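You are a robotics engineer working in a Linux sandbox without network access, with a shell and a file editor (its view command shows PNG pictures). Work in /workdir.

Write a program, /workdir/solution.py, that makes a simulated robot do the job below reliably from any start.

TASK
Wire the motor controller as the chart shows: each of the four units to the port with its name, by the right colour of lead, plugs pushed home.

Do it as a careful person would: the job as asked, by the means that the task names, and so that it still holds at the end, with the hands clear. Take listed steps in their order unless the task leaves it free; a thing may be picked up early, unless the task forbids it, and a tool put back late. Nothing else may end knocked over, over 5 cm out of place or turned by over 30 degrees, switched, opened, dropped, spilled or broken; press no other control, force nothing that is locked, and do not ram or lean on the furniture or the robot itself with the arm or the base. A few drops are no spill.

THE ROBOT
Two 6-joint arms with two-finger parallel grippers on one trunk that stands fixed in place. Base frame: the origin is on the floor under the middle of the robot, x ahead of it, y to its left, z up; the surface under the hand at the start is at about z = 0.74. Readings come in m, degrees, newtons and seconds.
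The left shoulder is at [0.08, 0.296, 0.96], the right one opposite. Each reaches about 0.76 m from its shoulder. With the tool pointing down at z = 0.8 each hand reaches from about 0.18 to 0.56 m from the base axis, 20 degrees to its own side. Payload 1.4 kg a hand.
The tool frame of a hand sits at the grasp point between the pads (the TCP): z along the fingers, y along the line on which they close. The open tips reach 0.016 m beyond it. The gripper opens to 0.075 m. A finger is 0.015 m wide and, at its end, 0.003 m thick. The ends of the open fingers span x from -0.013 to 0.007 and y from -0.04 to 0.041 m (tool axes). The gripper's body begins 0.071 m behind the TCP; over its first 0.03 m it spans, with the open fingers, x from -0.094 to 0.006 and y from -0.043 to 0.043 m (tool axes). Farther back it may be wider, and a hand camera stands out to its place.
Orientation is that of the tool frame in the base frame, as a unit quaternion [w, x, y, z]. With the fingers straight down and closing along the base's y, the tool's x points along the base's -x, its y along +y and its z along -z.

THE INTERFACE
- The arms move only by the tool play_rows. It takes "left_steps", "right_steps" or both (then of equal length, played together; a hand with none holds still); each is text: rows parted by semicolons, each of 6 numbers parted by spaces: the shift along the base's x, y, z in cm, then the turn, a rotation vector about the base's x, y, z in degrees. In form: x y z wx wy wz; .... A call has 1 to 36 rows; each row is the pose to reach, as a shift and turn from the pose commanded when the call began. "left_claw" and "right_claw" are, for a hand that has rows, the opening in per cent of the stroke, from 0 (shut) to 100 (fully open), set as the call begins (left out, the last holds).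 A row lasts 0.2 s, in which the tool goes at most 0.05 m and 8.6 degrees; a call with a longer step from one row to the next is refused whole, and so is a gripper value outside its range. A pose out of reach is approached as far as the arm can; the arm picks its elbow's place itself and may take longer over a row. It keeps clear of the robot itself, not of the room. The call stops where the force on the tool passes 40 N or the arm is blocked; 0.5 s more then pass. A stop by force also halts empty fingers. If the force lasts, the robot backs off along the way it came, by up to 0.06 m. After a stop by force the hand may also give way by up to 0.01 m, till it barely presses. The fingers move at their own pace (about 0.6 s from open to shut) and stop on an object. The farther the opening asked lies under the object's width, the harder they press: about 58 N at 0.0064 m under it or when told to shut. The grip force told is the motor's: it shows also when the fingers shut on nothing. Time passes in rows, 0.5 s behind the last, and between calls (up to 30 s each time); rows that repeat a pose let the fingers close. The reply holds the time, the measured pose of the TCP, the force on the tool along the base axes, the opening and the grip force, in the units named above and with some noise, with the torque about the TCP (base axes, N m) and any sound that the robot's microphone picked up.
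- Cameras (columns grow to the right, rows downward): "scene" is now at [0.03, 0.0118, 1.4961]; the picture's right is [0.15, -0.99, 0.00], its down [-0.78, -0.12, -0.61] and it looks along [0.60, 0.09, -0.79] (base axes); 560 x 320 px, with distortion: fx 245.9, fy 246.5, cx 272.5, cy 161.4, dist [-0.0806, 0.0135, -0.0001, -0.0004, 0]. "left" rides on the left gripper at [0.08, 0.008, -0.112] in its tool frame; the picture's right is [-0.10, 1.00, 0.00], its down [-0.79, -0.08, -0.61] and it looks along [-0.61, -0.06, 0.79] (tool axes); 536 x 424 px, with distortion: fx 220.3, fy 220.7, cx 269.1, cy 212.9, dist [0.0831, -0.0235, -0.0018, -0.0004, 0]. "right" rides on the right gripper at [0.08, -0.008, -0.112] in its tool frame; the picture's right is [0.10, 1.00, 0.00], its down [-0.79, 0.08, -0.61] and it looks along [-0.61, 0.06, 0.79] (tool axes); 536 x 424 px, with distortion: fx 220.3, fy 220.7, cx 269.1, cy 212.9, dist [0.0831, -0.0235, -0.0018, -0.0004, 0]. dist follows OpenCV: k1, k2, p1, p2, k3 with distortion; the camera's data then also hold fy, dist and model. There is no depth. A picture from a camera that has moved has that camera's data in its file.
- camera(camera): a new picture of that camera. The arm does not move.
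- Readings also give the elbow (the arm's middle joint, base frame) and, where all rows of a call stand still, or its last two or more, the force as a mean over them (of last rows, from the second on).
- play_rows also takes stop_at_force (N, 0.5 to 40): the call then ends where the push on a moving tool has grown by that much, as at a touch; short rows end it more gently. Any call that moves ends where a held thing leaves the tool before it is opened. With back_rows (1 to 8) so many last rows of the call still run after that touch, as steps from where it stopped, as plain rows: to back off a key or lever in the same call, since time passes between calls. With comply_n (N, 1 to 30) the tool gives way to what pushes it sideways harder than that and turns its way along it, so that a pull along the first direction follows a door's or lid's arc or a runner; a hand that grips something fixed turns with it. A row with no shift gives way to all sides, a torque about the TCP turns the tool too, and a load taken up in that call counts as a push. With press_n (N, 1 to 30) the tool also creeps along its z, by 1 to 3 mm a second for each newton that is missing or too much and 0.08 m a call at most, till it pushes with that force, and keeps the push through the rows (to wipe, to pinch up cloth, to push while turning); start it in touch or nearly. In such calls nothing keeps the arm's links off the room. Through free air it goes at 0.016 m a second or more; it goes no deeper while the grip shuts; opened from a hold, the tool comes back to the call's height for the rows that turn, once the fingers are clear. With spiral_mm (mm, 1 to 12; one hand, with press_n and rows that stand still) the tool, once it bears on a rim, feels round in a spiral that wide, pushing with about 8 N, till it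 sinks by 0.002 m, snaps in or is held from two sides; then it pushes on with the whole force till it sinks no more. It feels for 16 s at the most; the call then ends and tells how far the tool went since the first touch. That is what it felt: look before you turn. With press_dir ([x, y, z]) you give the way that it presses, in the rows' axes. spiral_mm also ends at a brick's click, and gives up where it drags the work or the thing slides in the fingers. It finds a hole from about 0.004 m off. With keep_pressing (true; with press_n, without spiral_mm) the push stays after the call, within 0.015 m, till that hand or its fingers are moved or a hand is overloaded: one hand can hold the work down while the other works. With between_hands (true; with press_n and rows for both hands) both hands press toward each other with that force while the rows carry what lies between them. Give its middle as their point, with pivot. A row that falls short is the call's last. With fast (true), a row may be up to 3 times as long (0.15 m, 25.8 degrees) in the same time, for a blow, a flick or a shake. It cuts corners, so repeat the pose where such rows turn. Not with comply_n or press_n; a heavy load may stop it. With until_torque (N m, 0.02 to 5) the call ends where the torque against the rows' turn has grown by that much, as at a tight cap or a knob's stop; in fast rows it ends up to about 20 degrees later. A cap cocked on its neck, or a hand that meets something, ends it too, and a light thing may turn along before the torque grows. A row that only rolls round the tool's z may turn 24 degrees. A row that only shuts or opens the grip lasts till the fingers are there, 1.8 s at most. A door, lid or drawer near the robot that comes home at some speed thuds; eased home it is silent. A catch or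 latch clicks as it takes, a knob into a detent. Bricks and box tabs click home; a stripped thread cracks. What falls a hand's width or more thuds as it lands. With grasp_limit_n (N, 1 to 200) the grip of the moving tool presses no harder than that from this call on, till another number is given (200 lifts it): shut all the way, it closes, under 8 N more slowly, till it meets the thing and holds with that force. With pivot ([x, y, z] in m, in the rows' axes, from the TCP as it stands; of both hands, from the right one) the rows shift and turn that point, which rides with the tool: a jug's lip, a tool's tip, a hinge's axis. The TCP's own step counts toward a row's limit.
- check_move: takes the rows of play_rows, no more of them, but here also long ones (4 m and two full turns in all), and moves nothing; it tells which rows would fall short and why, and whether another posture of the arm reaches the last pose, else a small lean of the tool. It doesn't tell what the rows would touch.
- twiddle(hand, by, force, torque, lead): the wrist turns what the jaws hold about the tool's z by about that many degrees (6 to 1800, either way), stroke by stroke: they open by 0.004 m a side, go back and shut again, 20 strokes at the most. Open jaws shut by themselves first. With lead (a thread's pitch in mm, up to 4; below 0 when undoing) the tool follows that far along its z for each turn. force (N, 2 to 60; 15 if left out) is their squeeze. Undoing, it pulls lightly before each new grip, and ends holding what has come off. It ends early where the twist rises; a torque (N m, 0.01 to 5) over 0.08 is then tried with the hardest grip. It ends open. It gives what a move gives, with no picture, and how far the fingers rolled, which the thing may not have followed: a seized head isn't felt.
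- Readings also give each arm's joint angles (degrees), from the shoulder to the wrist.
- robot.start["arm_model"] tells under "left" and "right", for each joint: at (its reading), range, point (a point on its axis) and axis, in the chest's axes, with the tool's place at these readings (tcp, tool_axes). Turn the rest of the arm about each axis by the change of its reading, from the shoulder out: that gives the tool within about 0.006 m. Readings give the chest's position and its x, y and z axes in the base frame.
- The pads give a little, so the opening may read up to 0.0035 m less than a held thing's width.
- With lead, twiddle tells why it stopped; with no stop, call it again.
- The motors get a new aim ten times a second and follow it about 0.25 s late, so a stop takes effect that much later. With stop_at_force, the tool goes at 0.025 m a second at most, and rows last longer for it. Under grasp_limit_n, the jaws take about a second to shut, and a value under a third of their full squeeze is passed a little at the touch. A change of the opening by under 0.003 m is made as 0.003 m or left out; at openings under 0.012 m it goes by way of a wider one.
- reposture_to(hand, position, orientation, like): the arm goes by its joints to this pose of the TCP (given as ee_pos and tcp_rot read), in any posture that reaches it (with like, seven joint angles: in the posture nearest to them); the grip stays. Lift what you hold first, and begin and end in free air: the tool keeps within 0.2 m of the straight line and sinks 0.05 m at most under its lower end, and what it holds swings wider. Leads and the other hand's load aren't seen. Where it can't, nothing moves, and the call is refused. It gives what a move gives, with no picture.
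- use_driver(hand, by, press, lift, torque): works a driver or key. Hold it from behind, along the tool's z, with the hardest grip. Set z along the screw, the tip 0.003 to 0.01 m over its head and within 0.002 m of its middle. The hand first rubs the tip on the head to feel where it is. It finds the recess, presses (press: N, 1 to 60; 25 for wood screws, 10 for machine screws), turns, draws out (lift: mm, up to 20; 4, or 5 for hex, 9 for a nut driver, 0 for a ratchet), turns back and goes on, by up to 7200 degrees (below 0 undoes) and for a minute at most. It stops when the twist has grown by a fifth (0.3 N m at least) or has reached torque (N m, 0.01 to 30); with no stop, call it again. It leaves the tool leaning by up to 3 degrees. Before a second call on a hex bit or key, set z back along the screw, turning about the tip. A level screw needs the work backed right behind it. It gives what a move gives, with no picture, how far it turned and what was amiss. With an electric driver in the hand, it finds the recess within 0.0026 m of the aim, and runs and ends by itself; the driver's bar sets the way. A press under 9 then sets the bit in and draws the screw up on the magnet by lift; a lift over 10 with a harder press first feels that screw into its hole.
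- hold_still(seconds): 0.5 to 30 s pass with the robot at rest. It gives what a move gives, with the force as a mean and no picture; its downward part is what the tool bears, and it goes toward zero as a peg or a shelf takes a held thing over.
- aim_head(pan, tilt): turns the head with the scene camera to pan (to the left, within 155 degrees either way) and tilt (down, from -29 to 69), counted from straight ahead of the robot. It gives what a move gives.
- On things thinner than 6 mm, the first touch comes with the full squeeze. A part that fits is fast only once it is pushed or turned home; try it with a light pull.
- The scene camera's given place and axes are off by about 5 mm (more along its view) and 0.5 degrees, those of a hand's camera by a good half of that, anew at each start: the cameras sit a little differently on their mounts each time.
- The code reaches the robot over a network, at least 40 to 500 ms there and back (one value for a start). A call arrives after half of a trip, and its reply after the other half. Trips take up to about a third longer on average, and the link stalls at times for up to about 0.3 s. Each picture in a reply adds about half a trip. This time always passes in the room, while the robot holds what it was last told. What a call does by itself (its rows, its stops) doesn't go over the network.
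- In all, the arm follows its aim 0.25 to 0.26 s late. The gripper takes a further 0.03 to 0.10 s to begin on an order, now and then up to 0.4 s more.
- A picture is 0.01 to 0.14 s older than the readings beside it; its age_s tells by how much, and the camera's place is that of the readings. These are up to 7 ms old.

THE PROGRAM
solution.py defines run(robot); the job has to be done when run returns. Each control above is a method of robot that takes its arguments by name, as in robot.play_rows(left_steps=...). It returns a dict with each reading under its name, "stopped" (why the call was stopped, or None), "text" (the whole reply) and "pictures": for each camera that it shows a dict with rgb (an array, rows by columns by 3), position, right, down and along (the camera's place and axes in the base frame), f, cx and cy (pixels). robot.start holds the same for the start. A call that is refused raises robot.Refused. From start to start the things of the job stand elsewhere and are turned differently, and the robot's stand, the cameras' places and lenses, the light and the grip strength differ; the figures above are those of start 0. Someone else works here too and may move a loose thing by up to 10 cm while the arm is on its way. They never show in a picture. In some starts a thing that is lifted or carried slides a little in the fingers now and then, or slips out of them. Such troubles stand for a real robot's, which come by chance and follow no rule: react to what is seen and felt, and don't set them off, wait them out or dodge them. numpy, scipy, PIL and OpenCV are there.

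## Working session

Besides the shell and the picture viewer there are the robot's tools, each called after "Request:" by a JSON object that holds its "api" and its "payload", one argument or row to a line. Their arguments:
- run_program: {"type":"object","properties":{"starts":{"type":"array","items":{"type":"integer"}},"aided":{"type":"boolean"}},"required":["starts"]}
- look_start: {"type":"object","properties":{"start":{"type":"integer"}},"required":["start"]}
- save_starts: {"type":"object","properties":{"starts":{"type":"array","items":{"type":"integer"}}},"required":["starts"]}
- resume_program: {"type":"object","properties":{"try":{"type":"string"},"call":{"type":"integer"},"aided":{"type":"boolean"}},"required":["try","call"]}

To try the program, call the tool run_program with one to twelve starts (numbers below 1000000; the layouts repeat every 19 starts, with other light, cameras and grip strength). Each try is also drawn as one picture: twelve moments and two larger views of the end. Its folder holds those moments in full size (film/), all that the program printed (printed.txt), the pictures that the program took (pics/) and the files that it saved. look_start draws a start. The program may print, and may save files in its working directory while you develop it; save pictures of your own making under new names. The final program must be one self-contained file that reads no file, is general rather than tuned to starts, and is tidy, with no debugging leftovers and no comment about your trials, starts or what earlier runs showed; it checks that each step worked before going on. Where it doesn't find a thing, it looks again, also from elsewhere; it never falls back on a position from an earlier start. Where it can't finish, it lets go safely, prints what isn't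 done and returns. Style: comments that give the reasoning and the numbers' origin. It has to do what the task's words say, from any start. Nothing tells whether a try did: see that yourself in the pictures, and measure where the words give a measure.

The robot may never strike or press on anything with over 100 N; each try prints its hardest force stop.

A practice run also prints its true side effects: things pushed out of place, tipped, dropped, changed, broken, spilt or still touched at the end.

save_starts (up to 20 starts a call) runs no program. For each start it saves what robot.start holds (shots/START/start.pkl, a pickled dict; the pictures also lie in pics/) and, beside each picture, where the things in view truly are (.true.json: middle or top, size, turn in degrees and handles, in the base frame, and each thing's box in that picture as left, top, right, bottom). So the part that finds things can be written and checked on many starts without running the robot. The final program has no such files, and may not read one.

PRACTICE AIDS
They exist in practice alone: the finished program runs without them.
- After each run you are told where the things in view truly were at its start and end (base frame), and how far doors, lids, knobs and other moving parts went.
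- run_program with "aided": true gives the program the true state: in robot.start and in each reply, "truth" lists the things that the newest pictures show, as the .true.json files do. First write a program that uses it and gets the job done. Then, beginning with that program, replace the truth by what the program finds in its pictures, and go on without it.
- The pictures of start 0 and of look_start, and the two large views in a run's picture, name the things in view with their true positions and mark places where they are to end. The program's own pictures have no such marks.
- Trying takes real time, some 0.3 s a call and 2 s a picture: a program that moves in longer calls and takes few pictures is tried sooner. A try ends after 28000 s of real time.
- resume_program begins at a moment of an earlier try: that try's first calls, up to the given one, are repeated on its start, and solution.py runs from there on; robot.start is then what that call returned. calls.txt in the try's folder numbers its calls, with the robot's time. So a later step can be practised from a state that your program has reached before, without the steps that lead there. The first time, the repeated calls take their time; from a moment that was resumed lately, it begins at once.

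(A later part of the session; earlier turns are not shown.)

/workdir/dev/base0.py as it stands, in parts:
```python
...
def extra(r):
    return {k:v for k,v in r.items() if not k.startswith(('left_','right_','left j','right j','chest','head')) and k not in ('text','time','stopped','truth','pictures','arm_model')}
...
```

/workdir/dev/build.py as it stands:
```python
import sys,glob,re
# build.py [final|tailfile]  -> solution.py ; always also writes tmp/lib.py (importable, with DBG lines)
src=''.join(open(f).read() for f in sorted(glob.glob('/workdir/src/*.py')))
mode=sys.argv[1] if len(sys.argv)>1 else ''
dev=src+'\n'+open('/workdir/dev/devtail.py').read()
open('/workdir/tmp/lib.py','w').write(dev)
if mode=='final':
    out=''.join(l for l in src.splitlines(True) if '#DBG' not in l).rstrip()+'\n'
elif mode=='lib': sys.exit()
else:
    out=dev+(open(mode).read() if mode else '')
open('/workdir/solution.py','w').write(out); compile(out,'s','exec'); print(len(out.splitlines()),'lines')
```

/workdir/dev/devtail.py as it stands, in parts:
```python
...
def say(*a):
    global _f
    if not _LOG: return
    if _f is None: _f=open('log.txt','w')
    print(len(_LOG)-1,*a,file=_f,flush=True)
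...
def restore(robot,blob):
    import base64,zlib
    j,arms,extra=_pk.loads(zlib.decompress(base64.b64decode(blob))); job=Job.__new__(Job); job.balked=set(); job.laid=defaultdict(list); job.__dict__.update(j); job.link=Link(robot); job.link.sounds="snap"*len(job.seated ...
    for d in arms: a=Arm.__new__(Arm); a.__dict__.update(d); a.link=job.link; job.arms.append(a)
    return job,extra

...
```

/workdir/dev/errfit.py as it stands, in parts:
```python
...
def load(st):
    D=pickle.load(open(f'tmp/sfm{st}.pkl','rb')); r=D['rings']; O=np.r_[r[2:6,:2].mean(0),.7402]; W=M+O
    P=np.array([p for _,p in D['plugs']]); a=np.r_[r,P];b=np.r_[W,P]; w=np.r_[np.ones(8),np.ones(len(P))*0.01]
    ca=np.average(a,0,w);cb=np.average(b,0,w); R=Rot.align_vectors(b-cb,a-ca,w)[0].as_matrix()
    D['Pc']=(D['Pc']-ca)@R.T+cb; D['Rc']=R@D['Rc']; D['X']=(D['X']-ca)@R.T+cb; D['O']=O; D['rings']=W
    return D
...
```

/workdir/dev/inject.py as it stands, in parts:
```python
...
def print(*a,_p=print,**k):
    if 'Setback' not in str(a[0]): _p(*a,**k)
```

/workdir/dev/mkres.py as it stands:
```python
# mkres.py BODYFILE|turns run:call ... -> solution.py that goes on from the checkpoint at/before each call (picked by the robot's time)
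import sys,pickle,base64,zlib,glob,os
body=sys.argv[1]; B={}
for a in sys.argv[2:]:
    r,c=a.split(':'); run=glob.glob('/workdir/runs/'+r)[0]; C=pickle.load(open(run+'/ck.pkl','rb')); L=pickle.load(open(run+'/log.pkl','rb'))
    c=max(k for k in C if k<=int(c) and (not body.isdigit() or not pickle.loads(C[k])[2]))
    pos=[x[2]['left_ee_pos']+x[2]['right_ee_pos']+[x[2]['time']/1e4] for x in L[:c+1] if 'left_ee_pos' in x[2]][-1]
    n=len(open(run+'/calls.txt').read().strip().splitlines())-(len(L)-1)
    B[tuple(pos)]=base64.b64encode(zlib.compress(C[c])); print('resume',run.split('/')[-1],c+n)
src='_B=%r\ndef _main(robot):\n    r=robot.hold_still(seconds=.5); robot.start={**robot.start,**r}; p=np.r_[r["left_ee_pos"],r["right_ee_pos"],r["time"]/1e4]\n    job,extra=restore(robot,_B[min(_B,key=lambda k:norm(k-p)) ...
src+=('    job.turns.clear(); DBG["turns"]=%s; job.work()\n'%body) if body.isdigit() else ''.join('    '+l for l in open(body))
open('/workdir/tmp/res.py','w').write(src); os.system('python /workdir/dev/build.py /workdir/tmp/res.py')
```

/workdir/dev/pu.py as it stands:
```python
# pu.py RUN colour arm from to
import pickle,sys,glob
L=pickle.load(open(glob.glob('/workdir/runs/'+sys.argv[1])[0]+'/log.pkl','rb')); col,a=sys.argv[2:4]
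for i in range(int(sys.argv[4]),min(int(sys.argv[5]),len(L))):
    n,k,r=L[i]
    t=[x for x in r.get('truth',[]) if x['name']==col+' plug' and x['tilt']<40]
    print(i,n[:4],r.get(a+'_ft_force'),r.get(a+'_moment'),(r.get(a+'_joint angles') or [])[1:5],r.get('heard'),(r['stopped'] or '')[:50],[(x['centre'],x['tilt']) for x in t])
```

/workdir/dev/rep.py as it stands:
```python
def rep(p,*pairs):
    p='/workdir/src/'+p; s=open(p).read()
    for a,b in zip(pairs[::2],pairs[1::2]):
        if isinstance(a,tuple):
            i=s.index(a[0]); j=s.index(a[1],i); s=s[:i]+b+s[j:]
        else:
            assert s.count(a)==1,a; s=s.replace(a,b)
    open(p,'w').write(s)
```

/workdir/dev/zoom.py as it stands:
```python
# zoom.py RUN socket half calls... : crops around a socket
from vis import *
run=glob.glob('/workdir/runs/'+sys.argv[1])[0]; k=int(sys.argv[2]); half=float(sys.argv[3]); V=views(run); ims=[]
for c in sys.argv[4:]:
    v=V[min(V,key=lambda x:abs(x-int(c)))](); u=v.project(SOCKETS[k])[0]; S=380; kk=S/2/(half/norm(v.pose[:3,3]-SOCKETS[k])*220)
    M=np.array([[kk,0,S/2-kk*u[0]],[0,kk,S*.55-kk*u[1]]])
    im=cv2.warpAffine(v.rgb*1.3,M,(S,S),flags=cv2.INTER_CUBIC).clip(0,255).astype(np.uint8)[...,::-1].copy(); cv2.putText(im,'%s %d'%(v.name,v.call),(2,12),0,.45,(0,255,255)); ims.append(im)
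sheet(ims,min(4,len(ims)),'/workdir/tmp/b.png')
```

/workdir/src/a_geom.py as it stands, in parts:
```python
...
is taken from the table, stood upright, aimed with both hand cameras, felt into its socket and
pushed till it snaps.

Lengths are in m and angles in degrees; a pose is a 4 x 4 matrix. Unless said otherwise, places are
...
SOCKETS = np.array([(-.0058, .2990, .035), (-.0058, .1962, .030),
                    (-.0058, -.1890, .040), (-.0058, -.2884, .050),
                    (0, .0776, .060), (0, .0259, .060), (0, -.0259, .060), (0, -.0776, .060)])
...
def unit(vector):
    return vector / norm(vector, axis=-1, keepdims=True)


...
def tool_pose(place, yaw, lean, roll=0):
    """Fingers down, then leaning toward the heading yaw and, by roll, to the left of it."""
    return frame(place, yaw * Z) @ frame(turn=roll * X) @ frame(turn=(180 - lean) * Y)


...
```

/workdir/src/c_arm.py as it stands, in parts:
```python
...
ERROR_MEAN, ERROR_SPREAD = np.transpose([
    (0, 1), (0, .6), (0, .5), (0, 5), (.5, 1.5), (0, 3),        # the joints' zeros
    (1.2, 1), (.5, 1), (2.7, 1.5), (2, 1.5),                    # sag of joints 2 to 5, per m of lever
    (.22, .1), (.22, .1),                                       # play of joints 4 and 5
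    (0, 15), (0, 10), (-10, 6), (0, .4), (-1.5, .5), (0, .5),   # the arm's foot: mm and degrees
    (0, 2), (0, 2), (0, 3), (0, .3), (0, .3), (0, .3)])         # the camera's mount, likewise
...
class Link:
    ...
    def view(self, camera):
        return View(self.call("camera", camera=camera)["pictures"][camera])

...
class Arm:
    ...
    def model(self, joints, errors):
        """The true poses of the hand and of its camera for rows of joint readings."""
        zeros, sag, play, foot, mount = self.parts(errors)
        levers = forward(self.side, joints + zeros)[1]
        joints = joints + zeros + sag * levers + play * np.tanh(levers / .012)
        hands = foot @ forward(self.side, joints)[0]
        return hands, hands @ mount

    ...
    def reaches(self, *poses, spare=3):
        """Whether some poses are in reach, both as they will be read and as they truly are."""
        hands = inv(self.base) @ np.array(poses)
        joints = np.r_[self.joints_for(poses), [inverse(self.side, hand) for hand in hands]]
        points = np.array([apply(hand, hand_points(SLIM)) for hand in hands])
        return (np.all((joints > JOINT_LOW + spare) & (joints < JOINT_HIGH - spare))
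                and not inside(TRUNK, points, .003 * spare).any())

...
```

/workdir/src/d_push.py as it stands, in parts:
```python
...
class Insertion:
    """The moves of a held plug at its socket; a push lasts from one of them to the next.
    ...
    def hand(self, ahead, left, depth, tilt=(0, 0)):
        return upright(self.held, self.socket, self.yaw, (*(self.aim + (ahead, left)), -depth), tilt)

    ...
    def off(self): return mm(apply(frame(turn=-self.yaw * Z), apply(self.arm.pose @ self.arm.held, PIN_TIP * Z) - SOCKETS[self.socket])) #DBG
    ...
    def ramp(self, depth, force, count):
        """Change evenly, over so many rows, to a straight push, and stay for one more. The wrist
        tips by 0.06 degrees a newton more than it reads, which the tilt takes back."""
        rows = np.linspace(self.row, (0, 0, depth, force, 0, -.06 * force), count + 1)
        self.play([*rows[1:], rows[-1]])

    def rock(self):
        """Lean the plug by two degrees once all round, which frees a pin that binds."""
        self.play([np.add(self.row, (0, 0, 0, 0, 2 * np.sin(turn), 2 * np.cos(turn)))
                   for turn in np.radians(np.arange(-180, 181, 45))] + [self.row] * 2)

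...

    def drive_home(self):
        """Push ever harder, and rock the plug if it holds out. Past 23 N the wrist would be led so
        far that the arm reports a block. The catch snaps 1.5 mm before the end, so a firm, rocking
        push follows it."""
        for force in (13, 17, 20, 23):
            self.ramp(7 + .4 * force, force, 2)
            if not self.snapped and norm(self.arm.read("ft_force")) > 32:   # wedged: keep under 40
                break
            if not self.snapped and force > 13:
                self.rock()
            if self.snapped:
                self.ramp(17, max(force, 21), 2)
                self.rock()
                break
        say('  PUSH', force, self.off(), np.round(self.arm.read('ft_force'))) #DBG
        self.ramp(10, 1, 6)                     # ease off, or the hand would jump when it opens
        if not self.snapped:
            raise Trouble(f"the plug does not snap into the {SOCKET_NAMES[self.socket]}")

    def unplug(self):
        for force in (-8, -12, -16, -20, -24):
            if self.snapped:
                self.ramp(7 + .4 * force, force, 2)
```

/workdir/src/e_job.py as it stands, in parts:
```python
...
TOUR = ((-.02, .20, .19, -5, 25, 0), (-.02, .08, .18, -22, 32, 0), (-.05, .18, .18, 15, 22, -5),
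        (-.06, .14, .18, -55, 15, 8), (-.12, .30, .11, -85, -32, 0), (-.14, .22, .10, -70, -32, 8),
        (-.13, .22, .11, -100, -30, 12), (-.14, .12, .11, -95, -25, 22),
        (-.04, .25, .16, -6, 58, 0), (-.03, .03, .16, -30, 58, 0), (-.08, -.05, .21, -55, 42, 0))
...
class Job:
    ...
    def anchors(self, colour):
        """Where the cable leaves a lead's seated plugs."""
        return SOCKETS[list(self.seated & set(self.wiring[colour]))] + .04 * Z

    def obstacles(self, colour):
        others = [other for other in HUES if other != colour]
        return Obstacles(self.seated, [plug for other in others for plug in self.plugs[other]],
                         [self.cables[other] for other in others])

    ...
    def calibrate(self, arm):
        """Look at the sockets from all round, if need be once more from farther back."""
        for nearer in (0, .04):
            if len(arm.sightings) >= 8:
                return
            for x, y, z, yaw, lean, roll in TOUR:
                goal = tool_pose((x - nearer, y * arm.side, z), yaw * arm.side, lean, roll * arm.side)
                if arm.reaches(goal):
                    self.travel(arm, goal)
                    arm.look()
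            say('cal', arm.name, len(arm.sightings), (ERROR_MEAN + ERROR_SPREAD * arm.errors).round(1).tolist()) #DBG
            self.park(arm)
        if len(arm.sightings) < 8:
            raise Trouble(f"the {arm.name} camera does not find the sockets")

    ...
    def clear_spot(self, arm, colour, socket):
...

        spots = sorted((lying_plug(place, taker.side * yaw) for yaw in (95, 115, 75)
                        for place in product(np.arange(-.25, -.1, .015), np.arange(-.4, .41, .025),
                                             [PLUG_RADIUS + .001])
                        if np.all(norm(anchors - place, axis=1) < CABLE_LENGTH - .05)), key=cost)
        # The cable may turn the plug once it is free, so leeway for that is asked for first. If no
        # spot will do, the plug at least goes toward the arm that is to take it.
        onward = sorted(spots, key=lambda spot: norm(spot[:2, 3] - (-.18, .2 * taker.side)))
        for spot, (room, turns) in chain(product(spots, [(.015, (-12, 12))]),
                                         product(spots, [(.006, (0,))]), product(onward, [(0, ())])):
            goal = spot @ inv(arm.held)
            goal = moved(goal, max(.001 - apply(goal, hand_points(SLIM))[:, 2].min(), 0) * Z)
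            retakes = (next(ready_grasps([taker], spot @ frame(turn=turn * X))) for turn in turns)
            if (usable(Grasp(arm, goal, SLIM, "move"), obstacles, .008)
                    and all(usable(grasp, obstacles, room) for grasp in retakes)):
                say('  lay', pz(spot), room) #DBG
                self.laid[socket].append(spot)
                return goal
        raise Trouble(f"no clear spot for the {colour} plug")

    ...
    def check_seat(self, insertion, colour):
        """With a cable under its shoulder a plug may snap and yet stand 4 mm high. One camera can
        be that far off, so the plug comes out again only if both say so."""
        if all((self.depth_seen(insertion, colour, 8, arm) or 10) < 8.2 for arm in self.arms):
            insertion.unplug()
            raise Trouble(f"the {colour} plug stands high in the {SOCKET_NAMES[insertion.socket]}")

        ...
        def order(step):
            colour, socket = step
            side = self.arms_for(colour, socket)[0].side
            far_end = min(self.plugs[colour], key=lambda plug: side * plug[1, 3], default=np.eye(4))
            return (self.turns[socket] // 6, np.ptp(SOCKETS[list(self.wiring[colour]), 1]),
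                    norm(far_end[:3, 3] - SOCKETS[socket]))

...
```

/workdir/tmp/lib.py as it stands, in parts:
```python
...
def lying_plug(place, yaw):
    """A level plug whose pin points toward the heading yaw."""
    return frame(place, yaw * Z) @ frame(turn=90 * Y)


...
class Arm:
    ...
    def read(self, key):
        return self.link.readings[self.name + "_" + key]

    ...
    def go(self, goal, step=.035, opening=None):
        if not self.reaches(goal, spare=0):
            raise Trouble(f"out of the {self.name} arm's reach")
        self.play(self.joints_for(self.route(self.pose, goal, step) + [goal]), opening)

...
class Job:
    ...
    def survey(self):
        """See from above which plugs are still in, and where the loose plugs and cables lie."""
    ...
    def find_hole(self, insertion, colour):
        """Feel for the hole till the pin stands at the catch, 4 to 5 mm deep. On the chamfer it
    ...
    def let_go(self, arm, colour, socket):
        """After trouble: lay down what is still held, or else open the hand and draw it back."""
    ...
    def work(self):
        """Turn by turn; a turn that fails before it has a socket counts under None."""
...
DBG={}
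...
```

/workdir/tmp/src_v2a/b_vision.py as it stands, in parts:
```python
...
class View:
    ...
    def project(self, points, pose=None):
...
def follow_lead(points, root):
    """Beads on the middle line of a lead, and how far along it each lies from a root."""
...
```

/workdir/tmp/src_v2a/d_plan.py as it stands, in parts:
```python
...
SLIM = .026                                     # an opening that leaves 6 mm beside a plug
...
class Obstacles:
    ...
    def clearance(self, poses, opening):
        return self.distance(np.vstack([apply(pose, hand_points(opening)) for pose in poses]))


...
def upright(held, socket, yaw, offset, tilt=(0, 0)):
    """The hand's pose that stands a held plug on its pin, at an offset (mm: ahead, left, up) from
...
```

```bash
cd /workdir/dev; cp ../tmp/final_v1.py ../solution.py; python pu.py 046_start74 green left 3 20; python zoom.py 044_start74 6 .04 81 82 94; ls ../runs/046_start74/film; python - <<'E'
import pickle
L=pickle.load(open('/workdir/runs/046_start74/log.pkl','rb'))
for i in range(7,17): print(i,L[i][2].get('left_grip_width'),L[i][2].get('left_ee_pos'),[t['foot_top_z'] for t in L[i][2]['truth'] if t['name']=='green plug' and t['tilt']<30],[t['corners'] for t in L[i][2]['truth'] if t['name']=='green lead'])
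E
```

```text
3 play [2.5, -0.8, -2.2] [-0.04, -0.06, 0.01] [41.4, 0.0, 104.4, -23.8] None  [([0.536, -0.014, 0.825], 2)]
4 play [-2.6, 3.1, 5.9] [0.01, -0.02, -0.02] [41.5, 0.0, 105.1, -24.7] None  [([0.535, -0.013, 0.825], 1)]
5 play [5.2, -3.2, 2.9] [0.02, -0.05, 0.03] [42.1, 0.0, 104.6, -24.3] None  [([0.534, -0.016, 0.82], 2)]
6 play [0.2, -0.5, 4.7] [-0.05, -0.16, -0.02] [42.2, 0.0, 104.8, -24.7] None  [([0.533, -0.016, 0.82], 1)]
7 play [3.0, -1.7, 7.1] [-0.01, -0.09, 0.04] [42.2, 0.0, 105.3, -25.3] None  [([0.533, -0.016, 0.82], 1)]
8 came None None [] None  [([0.533, -0.016, 0.82], 1)]
9 play [-4.1, 2.4, 16.3] [-0.1, -0.2, -0.01] [42.8, 0.0, 106.0, -26.5] None  [([0.533, -0.016, 0.818], 0)]
10 play [-5.4, 3.5, 21.3] [-0.11, -0.33, -0.02] [43.0, 0.0, 106.2, -26.4] None  [([0.533, -0.016, 0.817], 0)]
11 play [-4.6, 1.7, 20.0] [-0.08, -0.35, -0.01] [43.0, 0.0, 106.2, -26.2] None  [([0.533, -0.016, 0.817], 1)]
12 play [0.1, -0.2, 20.7] [-0.02, -0.27, -0.03] [43.2, 0.0, 106.9, -27.3] None  [([0.533, -0.016, 0.817], 0)]
13 play [-2.7, 2.2, 21.3] [-0.1, -0.44, -0.07] [43.3, 0.0, 106.6, -26.9] None  [([0.533, -0.016, 0.817], 1)]
14 play [6.0, -4.4, 20.0] [-0.02, -0.33, 0.01] [43.5, 0.0, 106.7, -26.8] None  [([0.533, -0.016, 0.817], 0)]
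15 play [0.2, -2.3, 19.8] [-0.16, -0.51, -0.08] [43.6, 0.0, 107.2, -27.8] None  [([0.533, -0.016, 0.817], 1)]
16 play [-5.7, 3.2, 6.1] [0.03, -0.05, -0.06] [42.5, 0.0, 104.8, -25.3] None  [([0.533, -0.016, 0.818], 1)]
17 play [-1.6, 0.8, 3.0] [0.0, -0.09, -0.09] [42.7, 0.0, 104.8, -24.9] None  [([0.533, -0.017, 0.819], 3)]
18 play [4.1, -1.6, -2.6] [0.05, 0.05, -0.07] [37.4, 0.0, 113.8, -27.8] None  [([0.533, -0.017, 0.819], 3)]
19 came None None [] None  [([0.533, -0.017, 0.819], 3)]
00_0s.png
01_12s.png
02_31s.png
03_44s.png
04_60s.png
05_71s.png
06_90s.png
07_101s.png
08_113s.png
09_126s.png
10_151s.png
11_165s.png
7 0.0133 [0.5272, -0.008, 0.8157] [[0.795, 0.845]] [[[0.376, -0.145, 0.747], [0.597, -0.045, 0.856], [0.556, -0.016, 0.805], [0.387, -0.07, 0.755]]]
8 None None [[0.795, 0.845]] [[[0.376, -0.145, 0.747], [0.597, -0.045, 0.856], [0.556, -0.016, 0.805], [0.387, -0.07, 0.755]]]
9 0.0133 [0.5257, -0.0065, 0.8103] [[0.794, 0.843]] [[[0.376, -0.145, 0.747], [0.597, -0.044, 0.855], [0.556, -0.016, 0.804], [0.386, -0.07, 0.755]]]
10 0.0133 [0.5235, -0.0051, 0.8058] [[0.793, 0.842]] [[[0.376, -0.145, 0.747], [0.598, -0.041, 0.856], [0.561, -0.016, 0.806], [0.386, -0.07, 0.755]]]
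11 0.0133 [0.5235, -0.005, 0.806] [[0.793, 0.842]] [[[0.376, -0.145, 0.747], [0.599, -0.04, 0.856], [0.566, -0.017, 0.807], [0.386, -0.07, 0.755]]]
12 0.0133 [0.5223, -0.0041, 0.8029] [[0.793, 0.842]] [[[0.376, -0.145, 0.747], [0.599, -0.04, 0.856], [0.566, -0.017, 0.807], [0.386, -0.07, 0.755]]]
13 0.0133 [0.5223, -0.0042, 0.8024] [[0.792, 0.842]] [[[0.376, -0.145, 0.747], [0.599, -0.037, 0.857], [0.566, -0.015, 0.808], [0.385, -0.074, 0.753]]]
14 0.0133 [0.521, -0.0032, 0.7988] [[0.792, 0.842]] [[[0.376, -0.145, 0.747], [0.599, -0.037, 0.856], [0.566, -0.015, 0.808], [0.385, -0.074, 0.753]]]
15 0.0133 [0.5211, -0.0032, 0.7986] [[0.792, 0.842]] [[[0.376, -0.145, 0.747], [0.599, -0.036, 0.857], [0.566, -0.014, 0.808], [0.385, -0.074, 0.753]]]
16 0.0133 [0.5292, -0.009, 0.8161] [[0.793, 0.843]] [[[0.376, -0.145, 0.747], [0.601, -0.037, 0.855], [0.566, -0.015, 0.807], [0.385, -0.074, 0.753]]]
```

View /workdir/tmp/b.png

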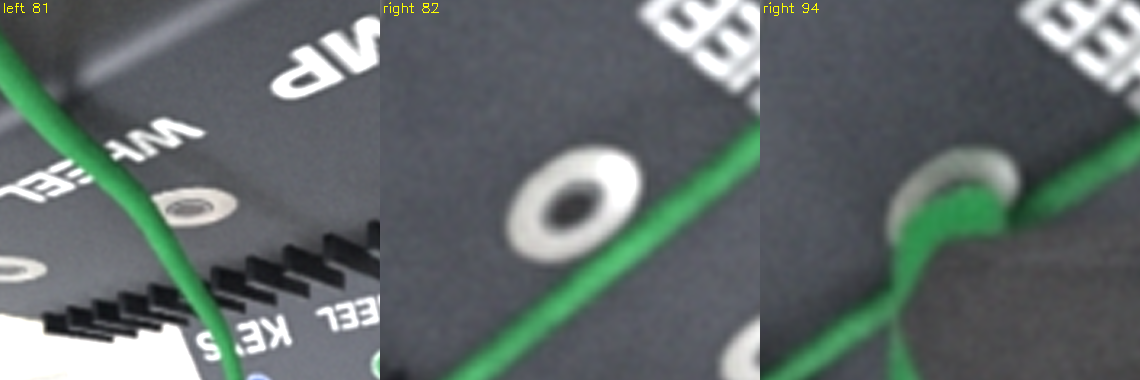

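```bash
cd /workdir/dev; cat > /tmp/ed.py <<'E'
from rep import rep
rep('d_push.py',('    def drive_home','        say(\'  PUSH'),'''    def drive_home(self):
        """Push ever harder, up to what the wrist gives before the arm reports a block. A plug that
        holds out is rocked only once, as a cable may be what stops it. The catch snaps 1.5 mm
        before the end, so a firm, rocking push follows it."""
        for force in (13, 17, 20, 23):
            self.ramp(7 + .4 * force, force, 2)
            if not self.snapped and norm(self.arm.read("ft_force")) > 32:   # wedged: keep under 40
                break
            if not self.snapped and force == 17:
                self.rock()
            if self.snapped:
                self.ramp(17, max(force, 21), 2)
                self.rock()
                break
''')
E
python - < /tmp/ed.py; sed -i 's/job.balked=set(); /job.balked=set(); job.taken=None; /' devtail.py; sed -n '140,339p' ../src/b_vision.py; cat inject.py
```

```text
    The ports look alike and an uncalibrated arm can be off by their pitch, so each pair is tried
    as a seed and grown by the pair that agrees best with those taken before.
    """
    def surprise(pairs):
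        rows = [2 * socket + k for socket in pairs for k in (0, 1)]
        miss = np.concatenate(list(pairs.values())) - expected[rows]
        return miss @ np.linalg.solve(covariance[np.ix_(rows, rows)], miss)

    def merit(pairs):
        return 16 * len(pairs) - surprise(pairs) if pairs else 0        # 16: four sigma a ring

    best = {}
    for seed in candidates:
        pairs, grown = None, dict([seed])
        while grown is not pairs:
            pairs = grown
            grown = max([pairs] + [{**pairs, socket: pixel} for socket, pixel in candidates
                                   if socket not in pairs], key=merit)
        best = max(best, pairs, key=merit)
    return best


def outline_points(view, plug):
    """Points of the body (plug's frame) that lie on its outline, and the outline's normals."""
    turns = np.linspace(0, 2 * np.pi, 40, endpoint=False)
    rim = np.c_[np.cos(turns), np.sin(turns), 0 * turns]
    rim *= PLUG_RADIUS / norm(rim, 3.6, axis=1, keepdims=True)      # corners rounded by 4 mm
    along_rim = np.roll(rim, -1, 0) - np.roll(rim, 1, 0)
    eye = apply(inv(plug), view.pose[:3, 3])
    aside = np.cross(unit((rim - eye) * (1, 1, 0)), eye)[:, 2]
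    spots = [(rim[k] + z * Z, .001 * Z)
             for k in (aside.argmin(), aside.argmax()) for z in np.linspace(-.0115, .0115, 12)]
    aside = np.abs(aside) / np.abs(aside).max()
    for end in (-1, 1):
        in_view = end * eye[2] > PLUG_HALF              # then the far rim makes the outline
        cone = in_view and end < 0                      # which the cone hides in the middle
        part = ((rim @ eye < 0) == in_view) & (aside >= .6 * cone) & (aside < (.92 if cone else .75))
        spots += zip(rim[part] + end * PLUG_HALF * Z, along_rim[part])
    points, tangents = map(np.array, zip(*spots))
    pixels = view.project(apply(plug, points))
    normals = unit(view.project(apply(plug, points + tangents)) - pixels)[:, ::-1] * (1, -1)
    outward = np.sum(normals * (pixels - view.project(plug[:3, 3])), 1, keepdims=True)
    return points, normals * np.sign(outward)


def fit_plug(views, colour, guess, doubt, hidden=None):
    """Fit the body's outline to the colour's edges in some views.

    doubt is the guess's uncertainty in its own axes: three shifts (mm) and two turns. hidden tells
    which points a view cannot see. Returns the pose and, for each view, the share of the outline
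    that was found.
    """
    def posed(x):
        return guess @ frame(x[:3] / 1000, (x[3], x[4], 0))

    def misses(x):
        return [np.sum((view.project(apply(posed(x), points)) - edges) * normals, 1)
                for view, points, normals, edges, _ in found]

    def residuals(x, soft):
        """Neighbouring edge points share their errors, so each counts as good to 0.6 pixels only,
        and strays count ever less (Cauchy's loss)."""
        miss = np.concatenate(misses(x)) / .6
        return np.r_[np.sign(miss) * soft * np.sqrt(np.log1p((miss / soft) ** 2)), x / doubt]

    # Shade moves the chroma's edge inward and blur the purity's outward: take their mean.
    images = [cv2.GaussianBlur(np.sqrt(chroma(view.rgb, colour) * view.purity(colour)), (0, 0), .7)
              for view in views]
    x = np.zeros(5)
    for reach in (8, 6, 4, 3, 2):                       # pixels to either side of the outline
        steps = np.arange(-reach, reach + .01, .1)
        found = []
        for view, image in zip(views, images):
            points, normals = outline_points(view, posed(x))
            places = apply(posed(x), points)
            across = view.project(places)[:, None] + normals[:, None] * steps[:, None]
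            inner, outer = (read_pixels(image, across + way * normals[:, None]) for way in (-1, 1))
            drop = inner - outer
            edges = across[np.arange(len(drop)), drop.argmax(1)]
            shown = view.shows(edges) & (~hidden(view, places) if hidden else True)
            keep = shown & (drop.max(1) > max(.5, .3 * np.median(drop.max(1))))
            found.append((view, points[keep], normals[keep], edges[keep], max(shown.sum(), 10)))
        x = least_squares(residuals, x, args=(reach / 2,), max_nfev=15).x
    DBG['fit'] = found, misses(x) #DBG
    return posed(x), [np.sum(np.abs(m) < 1) / f[-1] for m, f in zip(misses(x), found)]


def best_fit(view, colour, guesses, doubt):
    """The best fit from several guesses, for one reaches only 5 mm or so; the first is favoured."""
    fits = [fit_plug([view], colour, guess, doubt) for guess in guesses]
    return max(fits, key=lambda fit: fit[1][0] + .03 * (fit is fits[0]))


def fit_pitch(views, colour, plug):
    """How steeply a plug on the table points down. Each of two views tells a plane that holds its
    axis; the body's roll is unknown, so it is drawn face on, and as near as its width asks."""
    normals = []
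    for view in views:
        face_on = frame(turn=heading(-apply(inv(plug), view.pose[:3, 3])) * Z)
        guesses = [propped(plug, pitch) @ face_on for pitch in (0, 25)]
        seen, (share,) = best_fit(view, colour, guesses, (20, 4, 4, 15, .1))
        DBG.setdefault('sh', []).append(round(float(share), 2)) #DBG
        if share < .6:
            return 0
        normals.append(np.cross(seen[:3, 2], gap(view.pose, seen)[:3]))
    axis = np.cross(*normals)
    return angle(axis * (axis @ plug[:3, 2]), Z) - 90


def open_table(view, image, seated, level=0):
    """The image without what the boxes and seated plugs hide of a surface at that height."""
    image = image.copy()
    for box in (*BOXES, *FITTINGS[:2], *SEATED[list(seated)]):
        if box[1, 2] > level:
            view.paint(image, np.maximum(corners(box, .003), (-9, -9, level)), 0)
    return image


def find_plugs(view, colour, seated):
    """Poses of the plugs of this colour on the table before the boxes, the clearest first."""
    plane = grid(np.arange(-.32, 0, .001), np.arange(-.62, .62, .001), PLUG_RADIUS)[:, :, 0]
    top = view.sample(open_table(view, view.purity(colour), seated, PLUG_RADIUS), plane)
    disc = cv2.getStructuringElement(cv2.MORPH_ELLIPSE, (9, 9))     # fits a plug but no cable
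    thick = cv2.morphologyEx(cv2.blur(top, (3, 3)), cv2.MORPH_OPEN, disc, borderValue=0)
    count, labels = cv2.connectedComponents(np.uint8(thick > .3))
    found = []
    for label in range(1, count):
        blob = (labels == label) & (thick > .6 * thick[labels == label].max())
        if 150 < blob.sum() < 1100:                                 # a plug covers 430 square mm
            middle = plane[blob].mean(0)
            axis = np.linalg.svd(plane[blob] - middle, full_matrices=False)[2][0]
            # The cable leaves by a black cone, the darker of the two ends.
            beyond = np.outer((.018, .020, .022, .024), axis)
            ahead, behind = view.sample(view.grey, middle + np.stack([beyond, -beyond])).mean(1)
            found.append((thick[blob].mean() * min(blob.sum(), 400),
                          lying_plug(middle, heading(axis if ahead > behind else -axis))))
    return [plug for _, plug in sorted(found, key=lambda item: -item[0])]


def find_cable(view, colour, seated):
    """Points, 2 mm apart, where a lead of this colour lies on the table.

    From the head a cable is about a pixel wide and only tints the table, so it is told from the
    table's colour around it. The nearer the camera, the purer its own colour has to be as well.
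    """
    plane = grid(np.arange(-.29, .11, .002), np.arange(-.59, .59, .002), .003)[:, :, 0]
    top = cv2.blur(view.sample(view.rgb, plane), (3, 3)).clip(0, 255)
    table = np.float32(cv2.medianBlur(np.uint8(top), 21))
    tint = chroma((top + 30) / (table + 30), colour)
    purity = cv2.blur(view.sample(open_table(view, view.purity(colour), seated), plane), (3, 3))
    return plane[(tint > np.maximum(.6 * cv2.dilate(tint, np.ones((7, 7))), .06))
                 & (purity > .2 - .4 * np.minimum(norm(plane - view.pose[:3, 3], axis=2), .45))]


def carve_leads(views, seated):
    """For each colour the points in space, 3 mm apart, that have it in some views from the hands:
    in two thirds of those that can see them, and in one more."""
    colours = [np.dstack([np.clip((view.purity(colour) - .1) / .2, 0, 1) for colour in HUES])
               for view in views]
    free = np.ones_like(views[0].grey)
    views[0].paint(free, apply(views[0].pose, SHUT_HAND), 0)
    leads = {colour: [] for colour in HUES}
    for level in np.arange(.003, .18, .003):
        layer = grid(np.arange(-.29, .13, .003), np.arange(-.5, .5, .003), level)[:, :, 0]
        votes = 0
        for view, image in zip(views, colours):
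            pixels = view.project(layer)
            sees = read_pixels(open_table(view, free, seated, level), pixels)
            sees *= norm(layer - view.pose[:3, 3], axis=2) < .42    # a cable is two pixels wide
            votes = votes + sees[..., None] * (read_pixels(image, pixels) - 2 / 3)
        # Blue things throw their colour on the space above them.
        for box in (BOXES[BLUE_BOX], *FITTINGS[:2]):
            votes[inside(box, layer, (.007, .007, .04)), list(HUES).index("blue")] = 0
        for k, colour in enumerate(HUES):
            leads[colour].append(layer[votes[..., k] > 1])
    return {colour: np.vstack(layers) for colour, layers in leads.items()}


def follow_lead(points, root):
    """Beads on the middle line of a lead, and how far along it each lies from a root."""
    tree = cKDTree(points)
    beads = .007 * np.unique(np.round(points / .007), axis=0)
    for _ in range(3):
        beads = np.array([points[near].mean(0) for near in tree.query_ball_point(beads, .011)])
    beads = np.r_[[root], beads]
    hops = norm(beads[:, None] - beads, axis=2)
    # Hidden stretches are jumped for a toll in whole metres, so the remainder is still the length.
    toll, along = np.divmod(dijkstra(hops + (hops // .025) ** 2, indices=0), 1)
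    return beads[toll < 20], along[toll < 20]


def plug_evidence(view, colour, socket):
    """How much of a plug of this colour shows on a socket, from 0 to about 0.8."""
    across = unit(np.cross(SOCKETS[socket] - view.pose[:3, 3], Z))
    steps = grid(np.arange(-.014, .0141, .002), np.arange(-.004, .032, .002))
    patch = view.sample(view.purity(colour), SOCKETS[socket] + steps @ [across, Z])
    return cv2.blur(patch, (11, 6), borderType=cv2.BORDER_CONSTANT).max()   # the body's size


_aim=Job.aim; _rng=[]; _drops=[]
def _aim2(self,arm,colour,socket):
    if not _rng: _rng.append(np.random.default_rng(int(abs(self.base[0,3])*1e7)))
    if len(_drops)>=3 or socket in _drops or _rng[0].random()>.45: return _aim(self,arm,colour,socket)
    _drops.append(socket); yaw=arm.bearing(SOCKETS[socket]); back=_rng[0].choice([0,0,30,60,100])
    arm.back_off(.05); self.travel(arm, lifted(upright(arm.held, socket, yaw, (-100, 0, 0)), .125)); arm.go(upright(arm.held, socket, yaw, (-back, 0, 40+back*.3)), .02)
    arm.grip(.03); say('DROP',back); raise Trouble('injected: it leaves')
Job.aim=_aim2
def print(*a,_p=print,**k):
    if 'Setback' not in str(a[0]): _p(*a,**k)
```

```bash
cd /workdir/dev; cat > /tmp/ed.py <<'E'
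from rep import rep
rep('d_push.py','''        for force in (-8, -12, -16, -20, -24):
            if self.snapped:
                self.ramp(7 + .4 * force, force, 2)
''','''        """Pull ever harder till the plug pops out; if it stays in, ease off again."""
        for force in (-8, -12, -16, -20, -23, 0):
            if self.snapped:
                self.ramp(7 + .4 * force, force, 5)
''')
E
python - < /tmp/ed.py; cat > /tmp/body.py <<'E'
colour,socket,name,yaw=extra[:4]; arm=job.arms[name=='right']; job.taken=lying_plug((-.125,-.35,.007),90)
ins=Insertion(arm,socket,yaw)
try:
    job.find_hole(ins,colour); ins.drive_home(); ins.unplug(); say('UNPLUG',ins.row,ins.snapped,ins.off())
    if not ins.snapped: arm.go(ins.hand(0, 0, -20), .005); job.let_go(arm,colour,socket); job.turns.clear(); DBG['turns']=1; job.work()
except Trouble as t: say('TROUBLE',t)
job.survey()
print(''.join(l for l in open('log.txt') if any(k in l for k in ('!','PUSH','UNPLUG','TROUBLE','lay','==','surv'))))
E
python mkres.py /tmp/body.py 044_start71:186
```

```text
1582 lines
resume 044_start71 177
```

Request:
{"api": "resume_program", "payload": {
  "try": "044_start71",
  "call": 177,
  "aided": true
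}}

```text
start 71: the program ran to its end; ended at 418 s after 80 calls; force stops 0; side effects: none; picture: runs/047_start71/film.png
truly, at the start (base frame, m): yellow lead middle [0.402, -0.027, 0.743]; yellow plug middle [0.397, 0.238, 0.747], turned 173.0 degrees; yellow plug middle [0.407, -0.292, 0.747], turned 9.0 degrees; red lead middle [0.288, 0.023, 0.743]; red plug middle [0.285, 0.287, 0.747], turned 172.0 degrees; red plug middle [0.293, -0.242, 0.747], turned 9.0 degrees; blue lead middle [0.333, 0.14, 0.743]; blue plug middle [0.313, 0.404, 0.747], turned 13.0 degrees; blue plug middle [0.355, -0.124, 0.747], turned 176.0 degrees; green lead middle [0.426, 0.071, 0.743]; green plug middle [0.435, 0.336, 0.747], turned 6.0 degrees; green plug middle [0.417, -0.194, 0.747], turned 6.0 degrees; wiring chart middle [0.767, 0.128, 0.873], turned -97.0 degrees
truly, at the end (base frame, m): yellow lead middle [0.487, 0.058, 0.799]; yellow plug middle [0.419, 0.236, 0.748], turned 14.0 degrees; yellow plug middle [0.534, 0.086, 0.815], turned 123.0 degrees; red lead middle [0.288, 0.023, 0.743]; red plug middle [0.285, 0.287, 0.747], turned 172.0 degrees; red plug middle [0.293, -0.242, 0.747], turned 9.0 degrees; blue lead middle [0.333, 0.14, 0.743]; blue plug middle [0.313, 0.404, 0.747], turned 13.0 degrees; blue plug middle [0.355, -0.124, 0.747], turned 176.0 degrees; green lead middle [0.61, -0.03, 0.855]; green plug middle [0.533, 0.034, 0.815], turned -22.0 degrees; green plug middle [0.527, -0.13, 0.795], turned -78.0 degrees
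12    ! play_rows None snap
14   PUSH 17 [-10.1   2.7 -22.4] [ 4.  5. 14.]
18    ! play_rows None pop
18 UNPLUG [  0.     0.     0.6  -16.     0.     0.96] False [50.9  5.7 78.1]
21   lay [-130. -350.    8.] az -75 el 0.0 0.015
34 survey r(-255,225,89) r(-238,-307,-85) y(-157,155,106) y(-130,-347,-50) b(-178,-188,-82) b(-229,343,92) ev 2:0.42 6:0.46
34 == yellow LAMP port
69    ! play_rows None snap
71   PUSH 13 [ -8.8   3.1 -21.8] [ 4.  3. 14.]
80 survey r(-255,225,89) r(-238,-306,-85) y(-120,175,104) b(-178,-188,-82) b(-229,343,93) ev 2:0.41 6:0.45
```

```bash
cd /workdir; python dev/build.py final && python dev/lint.py; awk 'length>100{print FILENAME":"NR": "$0}' solution.py; cat dev/lint.py | head -30
```

```text
1479 lines
undefined []
unused ['_', '__init__', 'run']
attrs unused []
long [1184, 1262]
dbg ['say']
solution.py:359:         part = ((rim @ eye < 0) == in_view) & (aside >= .6 * cone) & (aside < (.92 if cone else .75))
solution.py:525:     (1.2, 1), (.5, 1), (2.7, 1.5), (2, 1.5),                    # sag of joints 2 to 5, per m of lever
solution.py:581:         zeros, sag, play, foot, mount = np.split(ERROR_MEAN + ERROR_SPREAD * errors, (6, 10, 12, 18))
solution.py:633:                       if angle(view.pose[:3, 3] - socket, Z) < 78       # flatter, the hole is a line
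solution.py:638:         if len(view.rings) < (3 if len(self.sightings) < 3 else 1):     # at first, one may be chance
solution.py:656:             miss = view.project(SOCKETS, self.model(joints, errors)[1]).reshape(pixels.shape) - pixels
solution.py:820:     floor = plug[2, 3] - PLUG_RADIUS + .002             # higher up the pads ride off the round edges
solution.py:866:         stops = anchor + unit(stops - anchor) * norm(stops - anchor, axis=1)[:, None].clip(0, tether)
solution.py:931:         return upright(self.held, self.socket, self.yaw, (*(self.aim + (ahead, left)), -depth), tilt)
solution.py:1103:                 goal = tool_pose((x - nearer, y * arm.side, z), yaw * arm.side, lean, roll * arm.side)
solution.py:1184:         sides = [pose for pose in sides if arm.reaches(pose) and obstacles.clearance([pose], SLIM) > .01]
solution.py:1247:         arm.back_off(.15)                       # far, as the cable may spring up between the fingers
solution.py:1262:         beads, along = follow_lead(points, [*self.anchors(colour), points[order[len(order) // 20]]][0])
solution.py:1299:                                          product(spots, [(.006, (0,))]), product(onward, [(0, ())])):
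solution.py:1340:         over = upright(arm.held, socket, yaw, (0, 0, 33))       # any lower, the ring is seen too flat
import ast,builtins,sys,re
src=open('/workdir/solution.py').read(); tree=ast.parse(src)
defined=set(dir(builtins)); loads={}
for n in ast.walk(tree):
    if isinstance(n,(ast.FunctionDef,ast.ClassDef)): defined.add(n.name)
    elif isinstance(n,ast.alias): defined.add((n.asname or n.name).split('.')[0])
    elif isinstance(n,ast.arg): defined.add(n.arg)
    elif isinstance(n,ast.ExceptHandler) and n.name: defined.add(n.name)
    elif isinstance(n,ast.Name):
        if isinstance(n.ctx,ast.Store): defined.add(n.id)
        else: loads[n.id]=loads.get(n.id,0)+1
    elif isinstance(n,ast.Attribute) and isinstance(n.ctx,ast.Load): loads[n.attr]=loads.get(n.attr,0)+1
print('undefined',sorted({n.id for n in ast.walk(tree) if isinstance(n,ast.Name)}-defined))
print('unused',sorted(d for d in defined-set(dir(builtins)) if d not in loads))
print('attrs unused',sorted({n.attr for n in ast.walk(tree) if isinstance(n,ast.Attribute) and isinstance(n.ctx,ast.Store)}-set(loads)))
for f in ast.walk(tree):
    if isinstance(f,ast.FunctionDef):
        L={n.id for n in ast.walk(f) if isinstance(n,ast.Name) and isinstance(n.ctx,ast.Load)}
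        S={n.id for n in ast.walk(f) if isinstance(n,ast.Name) and isinstance(n.ctx,ast.Store)}|{a.arg for a in f.args.args}
        if S-L-{'_','self'}: print(f.name,'unused locals',S-L-{'_','self'})
print('long',[i+1 for i,l in enumerate(src.splitlines()) if len(l)>102])
print('dbg',re.findall(r'\b(?:say|DBG|checkpoint|spy_\w+|truth)\b',src))
```

```bash
cd /workdir/dev; cat > /tmp/ed.py <<'E'
from rep import rep
rep('b_vision.py','''        part = ((rim @ eye < 0) == in_view) & (aside >= .6 * cone) & (aside < (.92 if cone else .75))
''','''        least, most = (.6, .92) if cone else (0, .75)
        part = ((rim @ eye < 0) == in_view) & (aside >= least) & (aside < most)
''')
rep('c_arm.py','# sag of joints 2 to 5, per m of lever','# sag of joints 2 to 5 per m of lever',
'''        zeros, sag, play, foot, mount = np.split(ERROR_MEAN + ERROR_SPREAD * errors, (6, 10, 12, 18))
''','''        values = ERROR_MEAN + ERROR_SPREAD * errors
        zeros, sag, play, foot, mount = np.split(values, (6, 10, 12, 18))
''',
'< 78       # flatter, the hole is a line','< 78       # flatter, a hole is a line',
'# at first, one may be chance','# early ones may be chance',
'''            miss = view.project(SOCKETS, self.model(joints, errors)[1]).reshape(pixels.shape) - pixels
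''','''            cameras = self.model(joints, errors)[1]
            miss = view.project(SOCKETS, cameras).reshape(pixels.shape) - pixels
''',
'# sag of joints 2 to 5 per m of lever','# joints 2 to 5: sag per m of lever')
rep('d_plan.py','''PLUG_RADIUS + .002             # higher up the pads ride off the round edges''','''PLUG_RADIUS + .002     # higher up, the pads ride off the round edges''',
'''        stops = anchor + unit(stops - anchor) * norm(stops - anchor, axis=1)[:, None].clip(0, tether)
''','''        spans = np.minimum(norm(stops - anchor, axis=1, keepdims=True), tether)
        stops = anchor + unit(stops - anchor) * spans
''')
rep('d_push.py','''        return upright(self.held, self.socket, self.yaw, (*(self.aim + (ahead, left)), -depth), tilt)
''','''        offset = (*(self.aim + (ahead, left)), -depth)
        return upright(self.held, self.socket, self.yaw, offset, tilt)
''')
rep('e_job.py','''            for x, y, z, yaw, lean, roll in TOUR:
                goal = tool_pose((x - nearer, y * arm.side, z), yaw * arm.side, lean, roll * arm.side)
''','''            for x, y, z, yaw, lean, roll in np.multiply(TOUR, (1, arm.side) * 3):
                goal = tool_pose((x - nearer, y, z), yaw, lean, roll)
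''',
'''        sides = [pose for pose in sides if arm.reaches(pose) and obstacles.clearance([pose], SLIM) > .01]
''','''        sides = [pose for pose in sides
                 if arm.reaches(pose) and obstacles.clearance([pose], SLIM) > .01]
''',
'# far, as the cable may spring up between the fingers','# the cable may spring up between the fingers',
'''        beads, along = follow_lead(points, [*self.anchors(colour), points[order[len(order) // 20]]][0])
''','''        roots = [*self.anchors(colour), points[order[len(order) // 20]]]
        beads, along = follow_lead(points, roots[0])
''',
'''        for spot, (room, turns) in chain(product(spots, [(.015, (-12, 12))]),
                                         product(spots, [(.006, (0,))]), product(onward, [(0, ())])):
''','''        for spot, (room, turns) in chain(product(spots, [(.015, (-12, 12))]),
                                         product(spots, [(.006, (0,))]),
                                         product(onward, [(0, ())])):
''',
'''(0, 0, 33))       # any lower, the ring is seen too flat''','''(0, 0, 33))       # lower, the ring is seen too flat''',
'only if both say so','only if both agree')
rep('a_geom.py','''pushed till it snaps.
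''','''pushed till it snaps. A plug that lies badly is first laid down elsewhere, or drawn into the open
by its cable. Every turn begins with a fresh look, so what has slipped or been moved is found again.
''')
E
python - < /tmp/ed.py; cd ..; python dev/build.py final && python dev/lint.py; awk 'length>100{print FILENAME":"NR": "$0}' solution.py; cp solution.py tmp/final_v2.py; rm -rf tmp/src_v2b; cp -r src tmp/src_v2b; df -h /workdir | tail -1
```

```text
1488 lines
undefined []
unused ['_', '__init__', 'run']
attrs unused []
long []
dbg []
/dev/vda        252G  5.1G   77G   7% /
```

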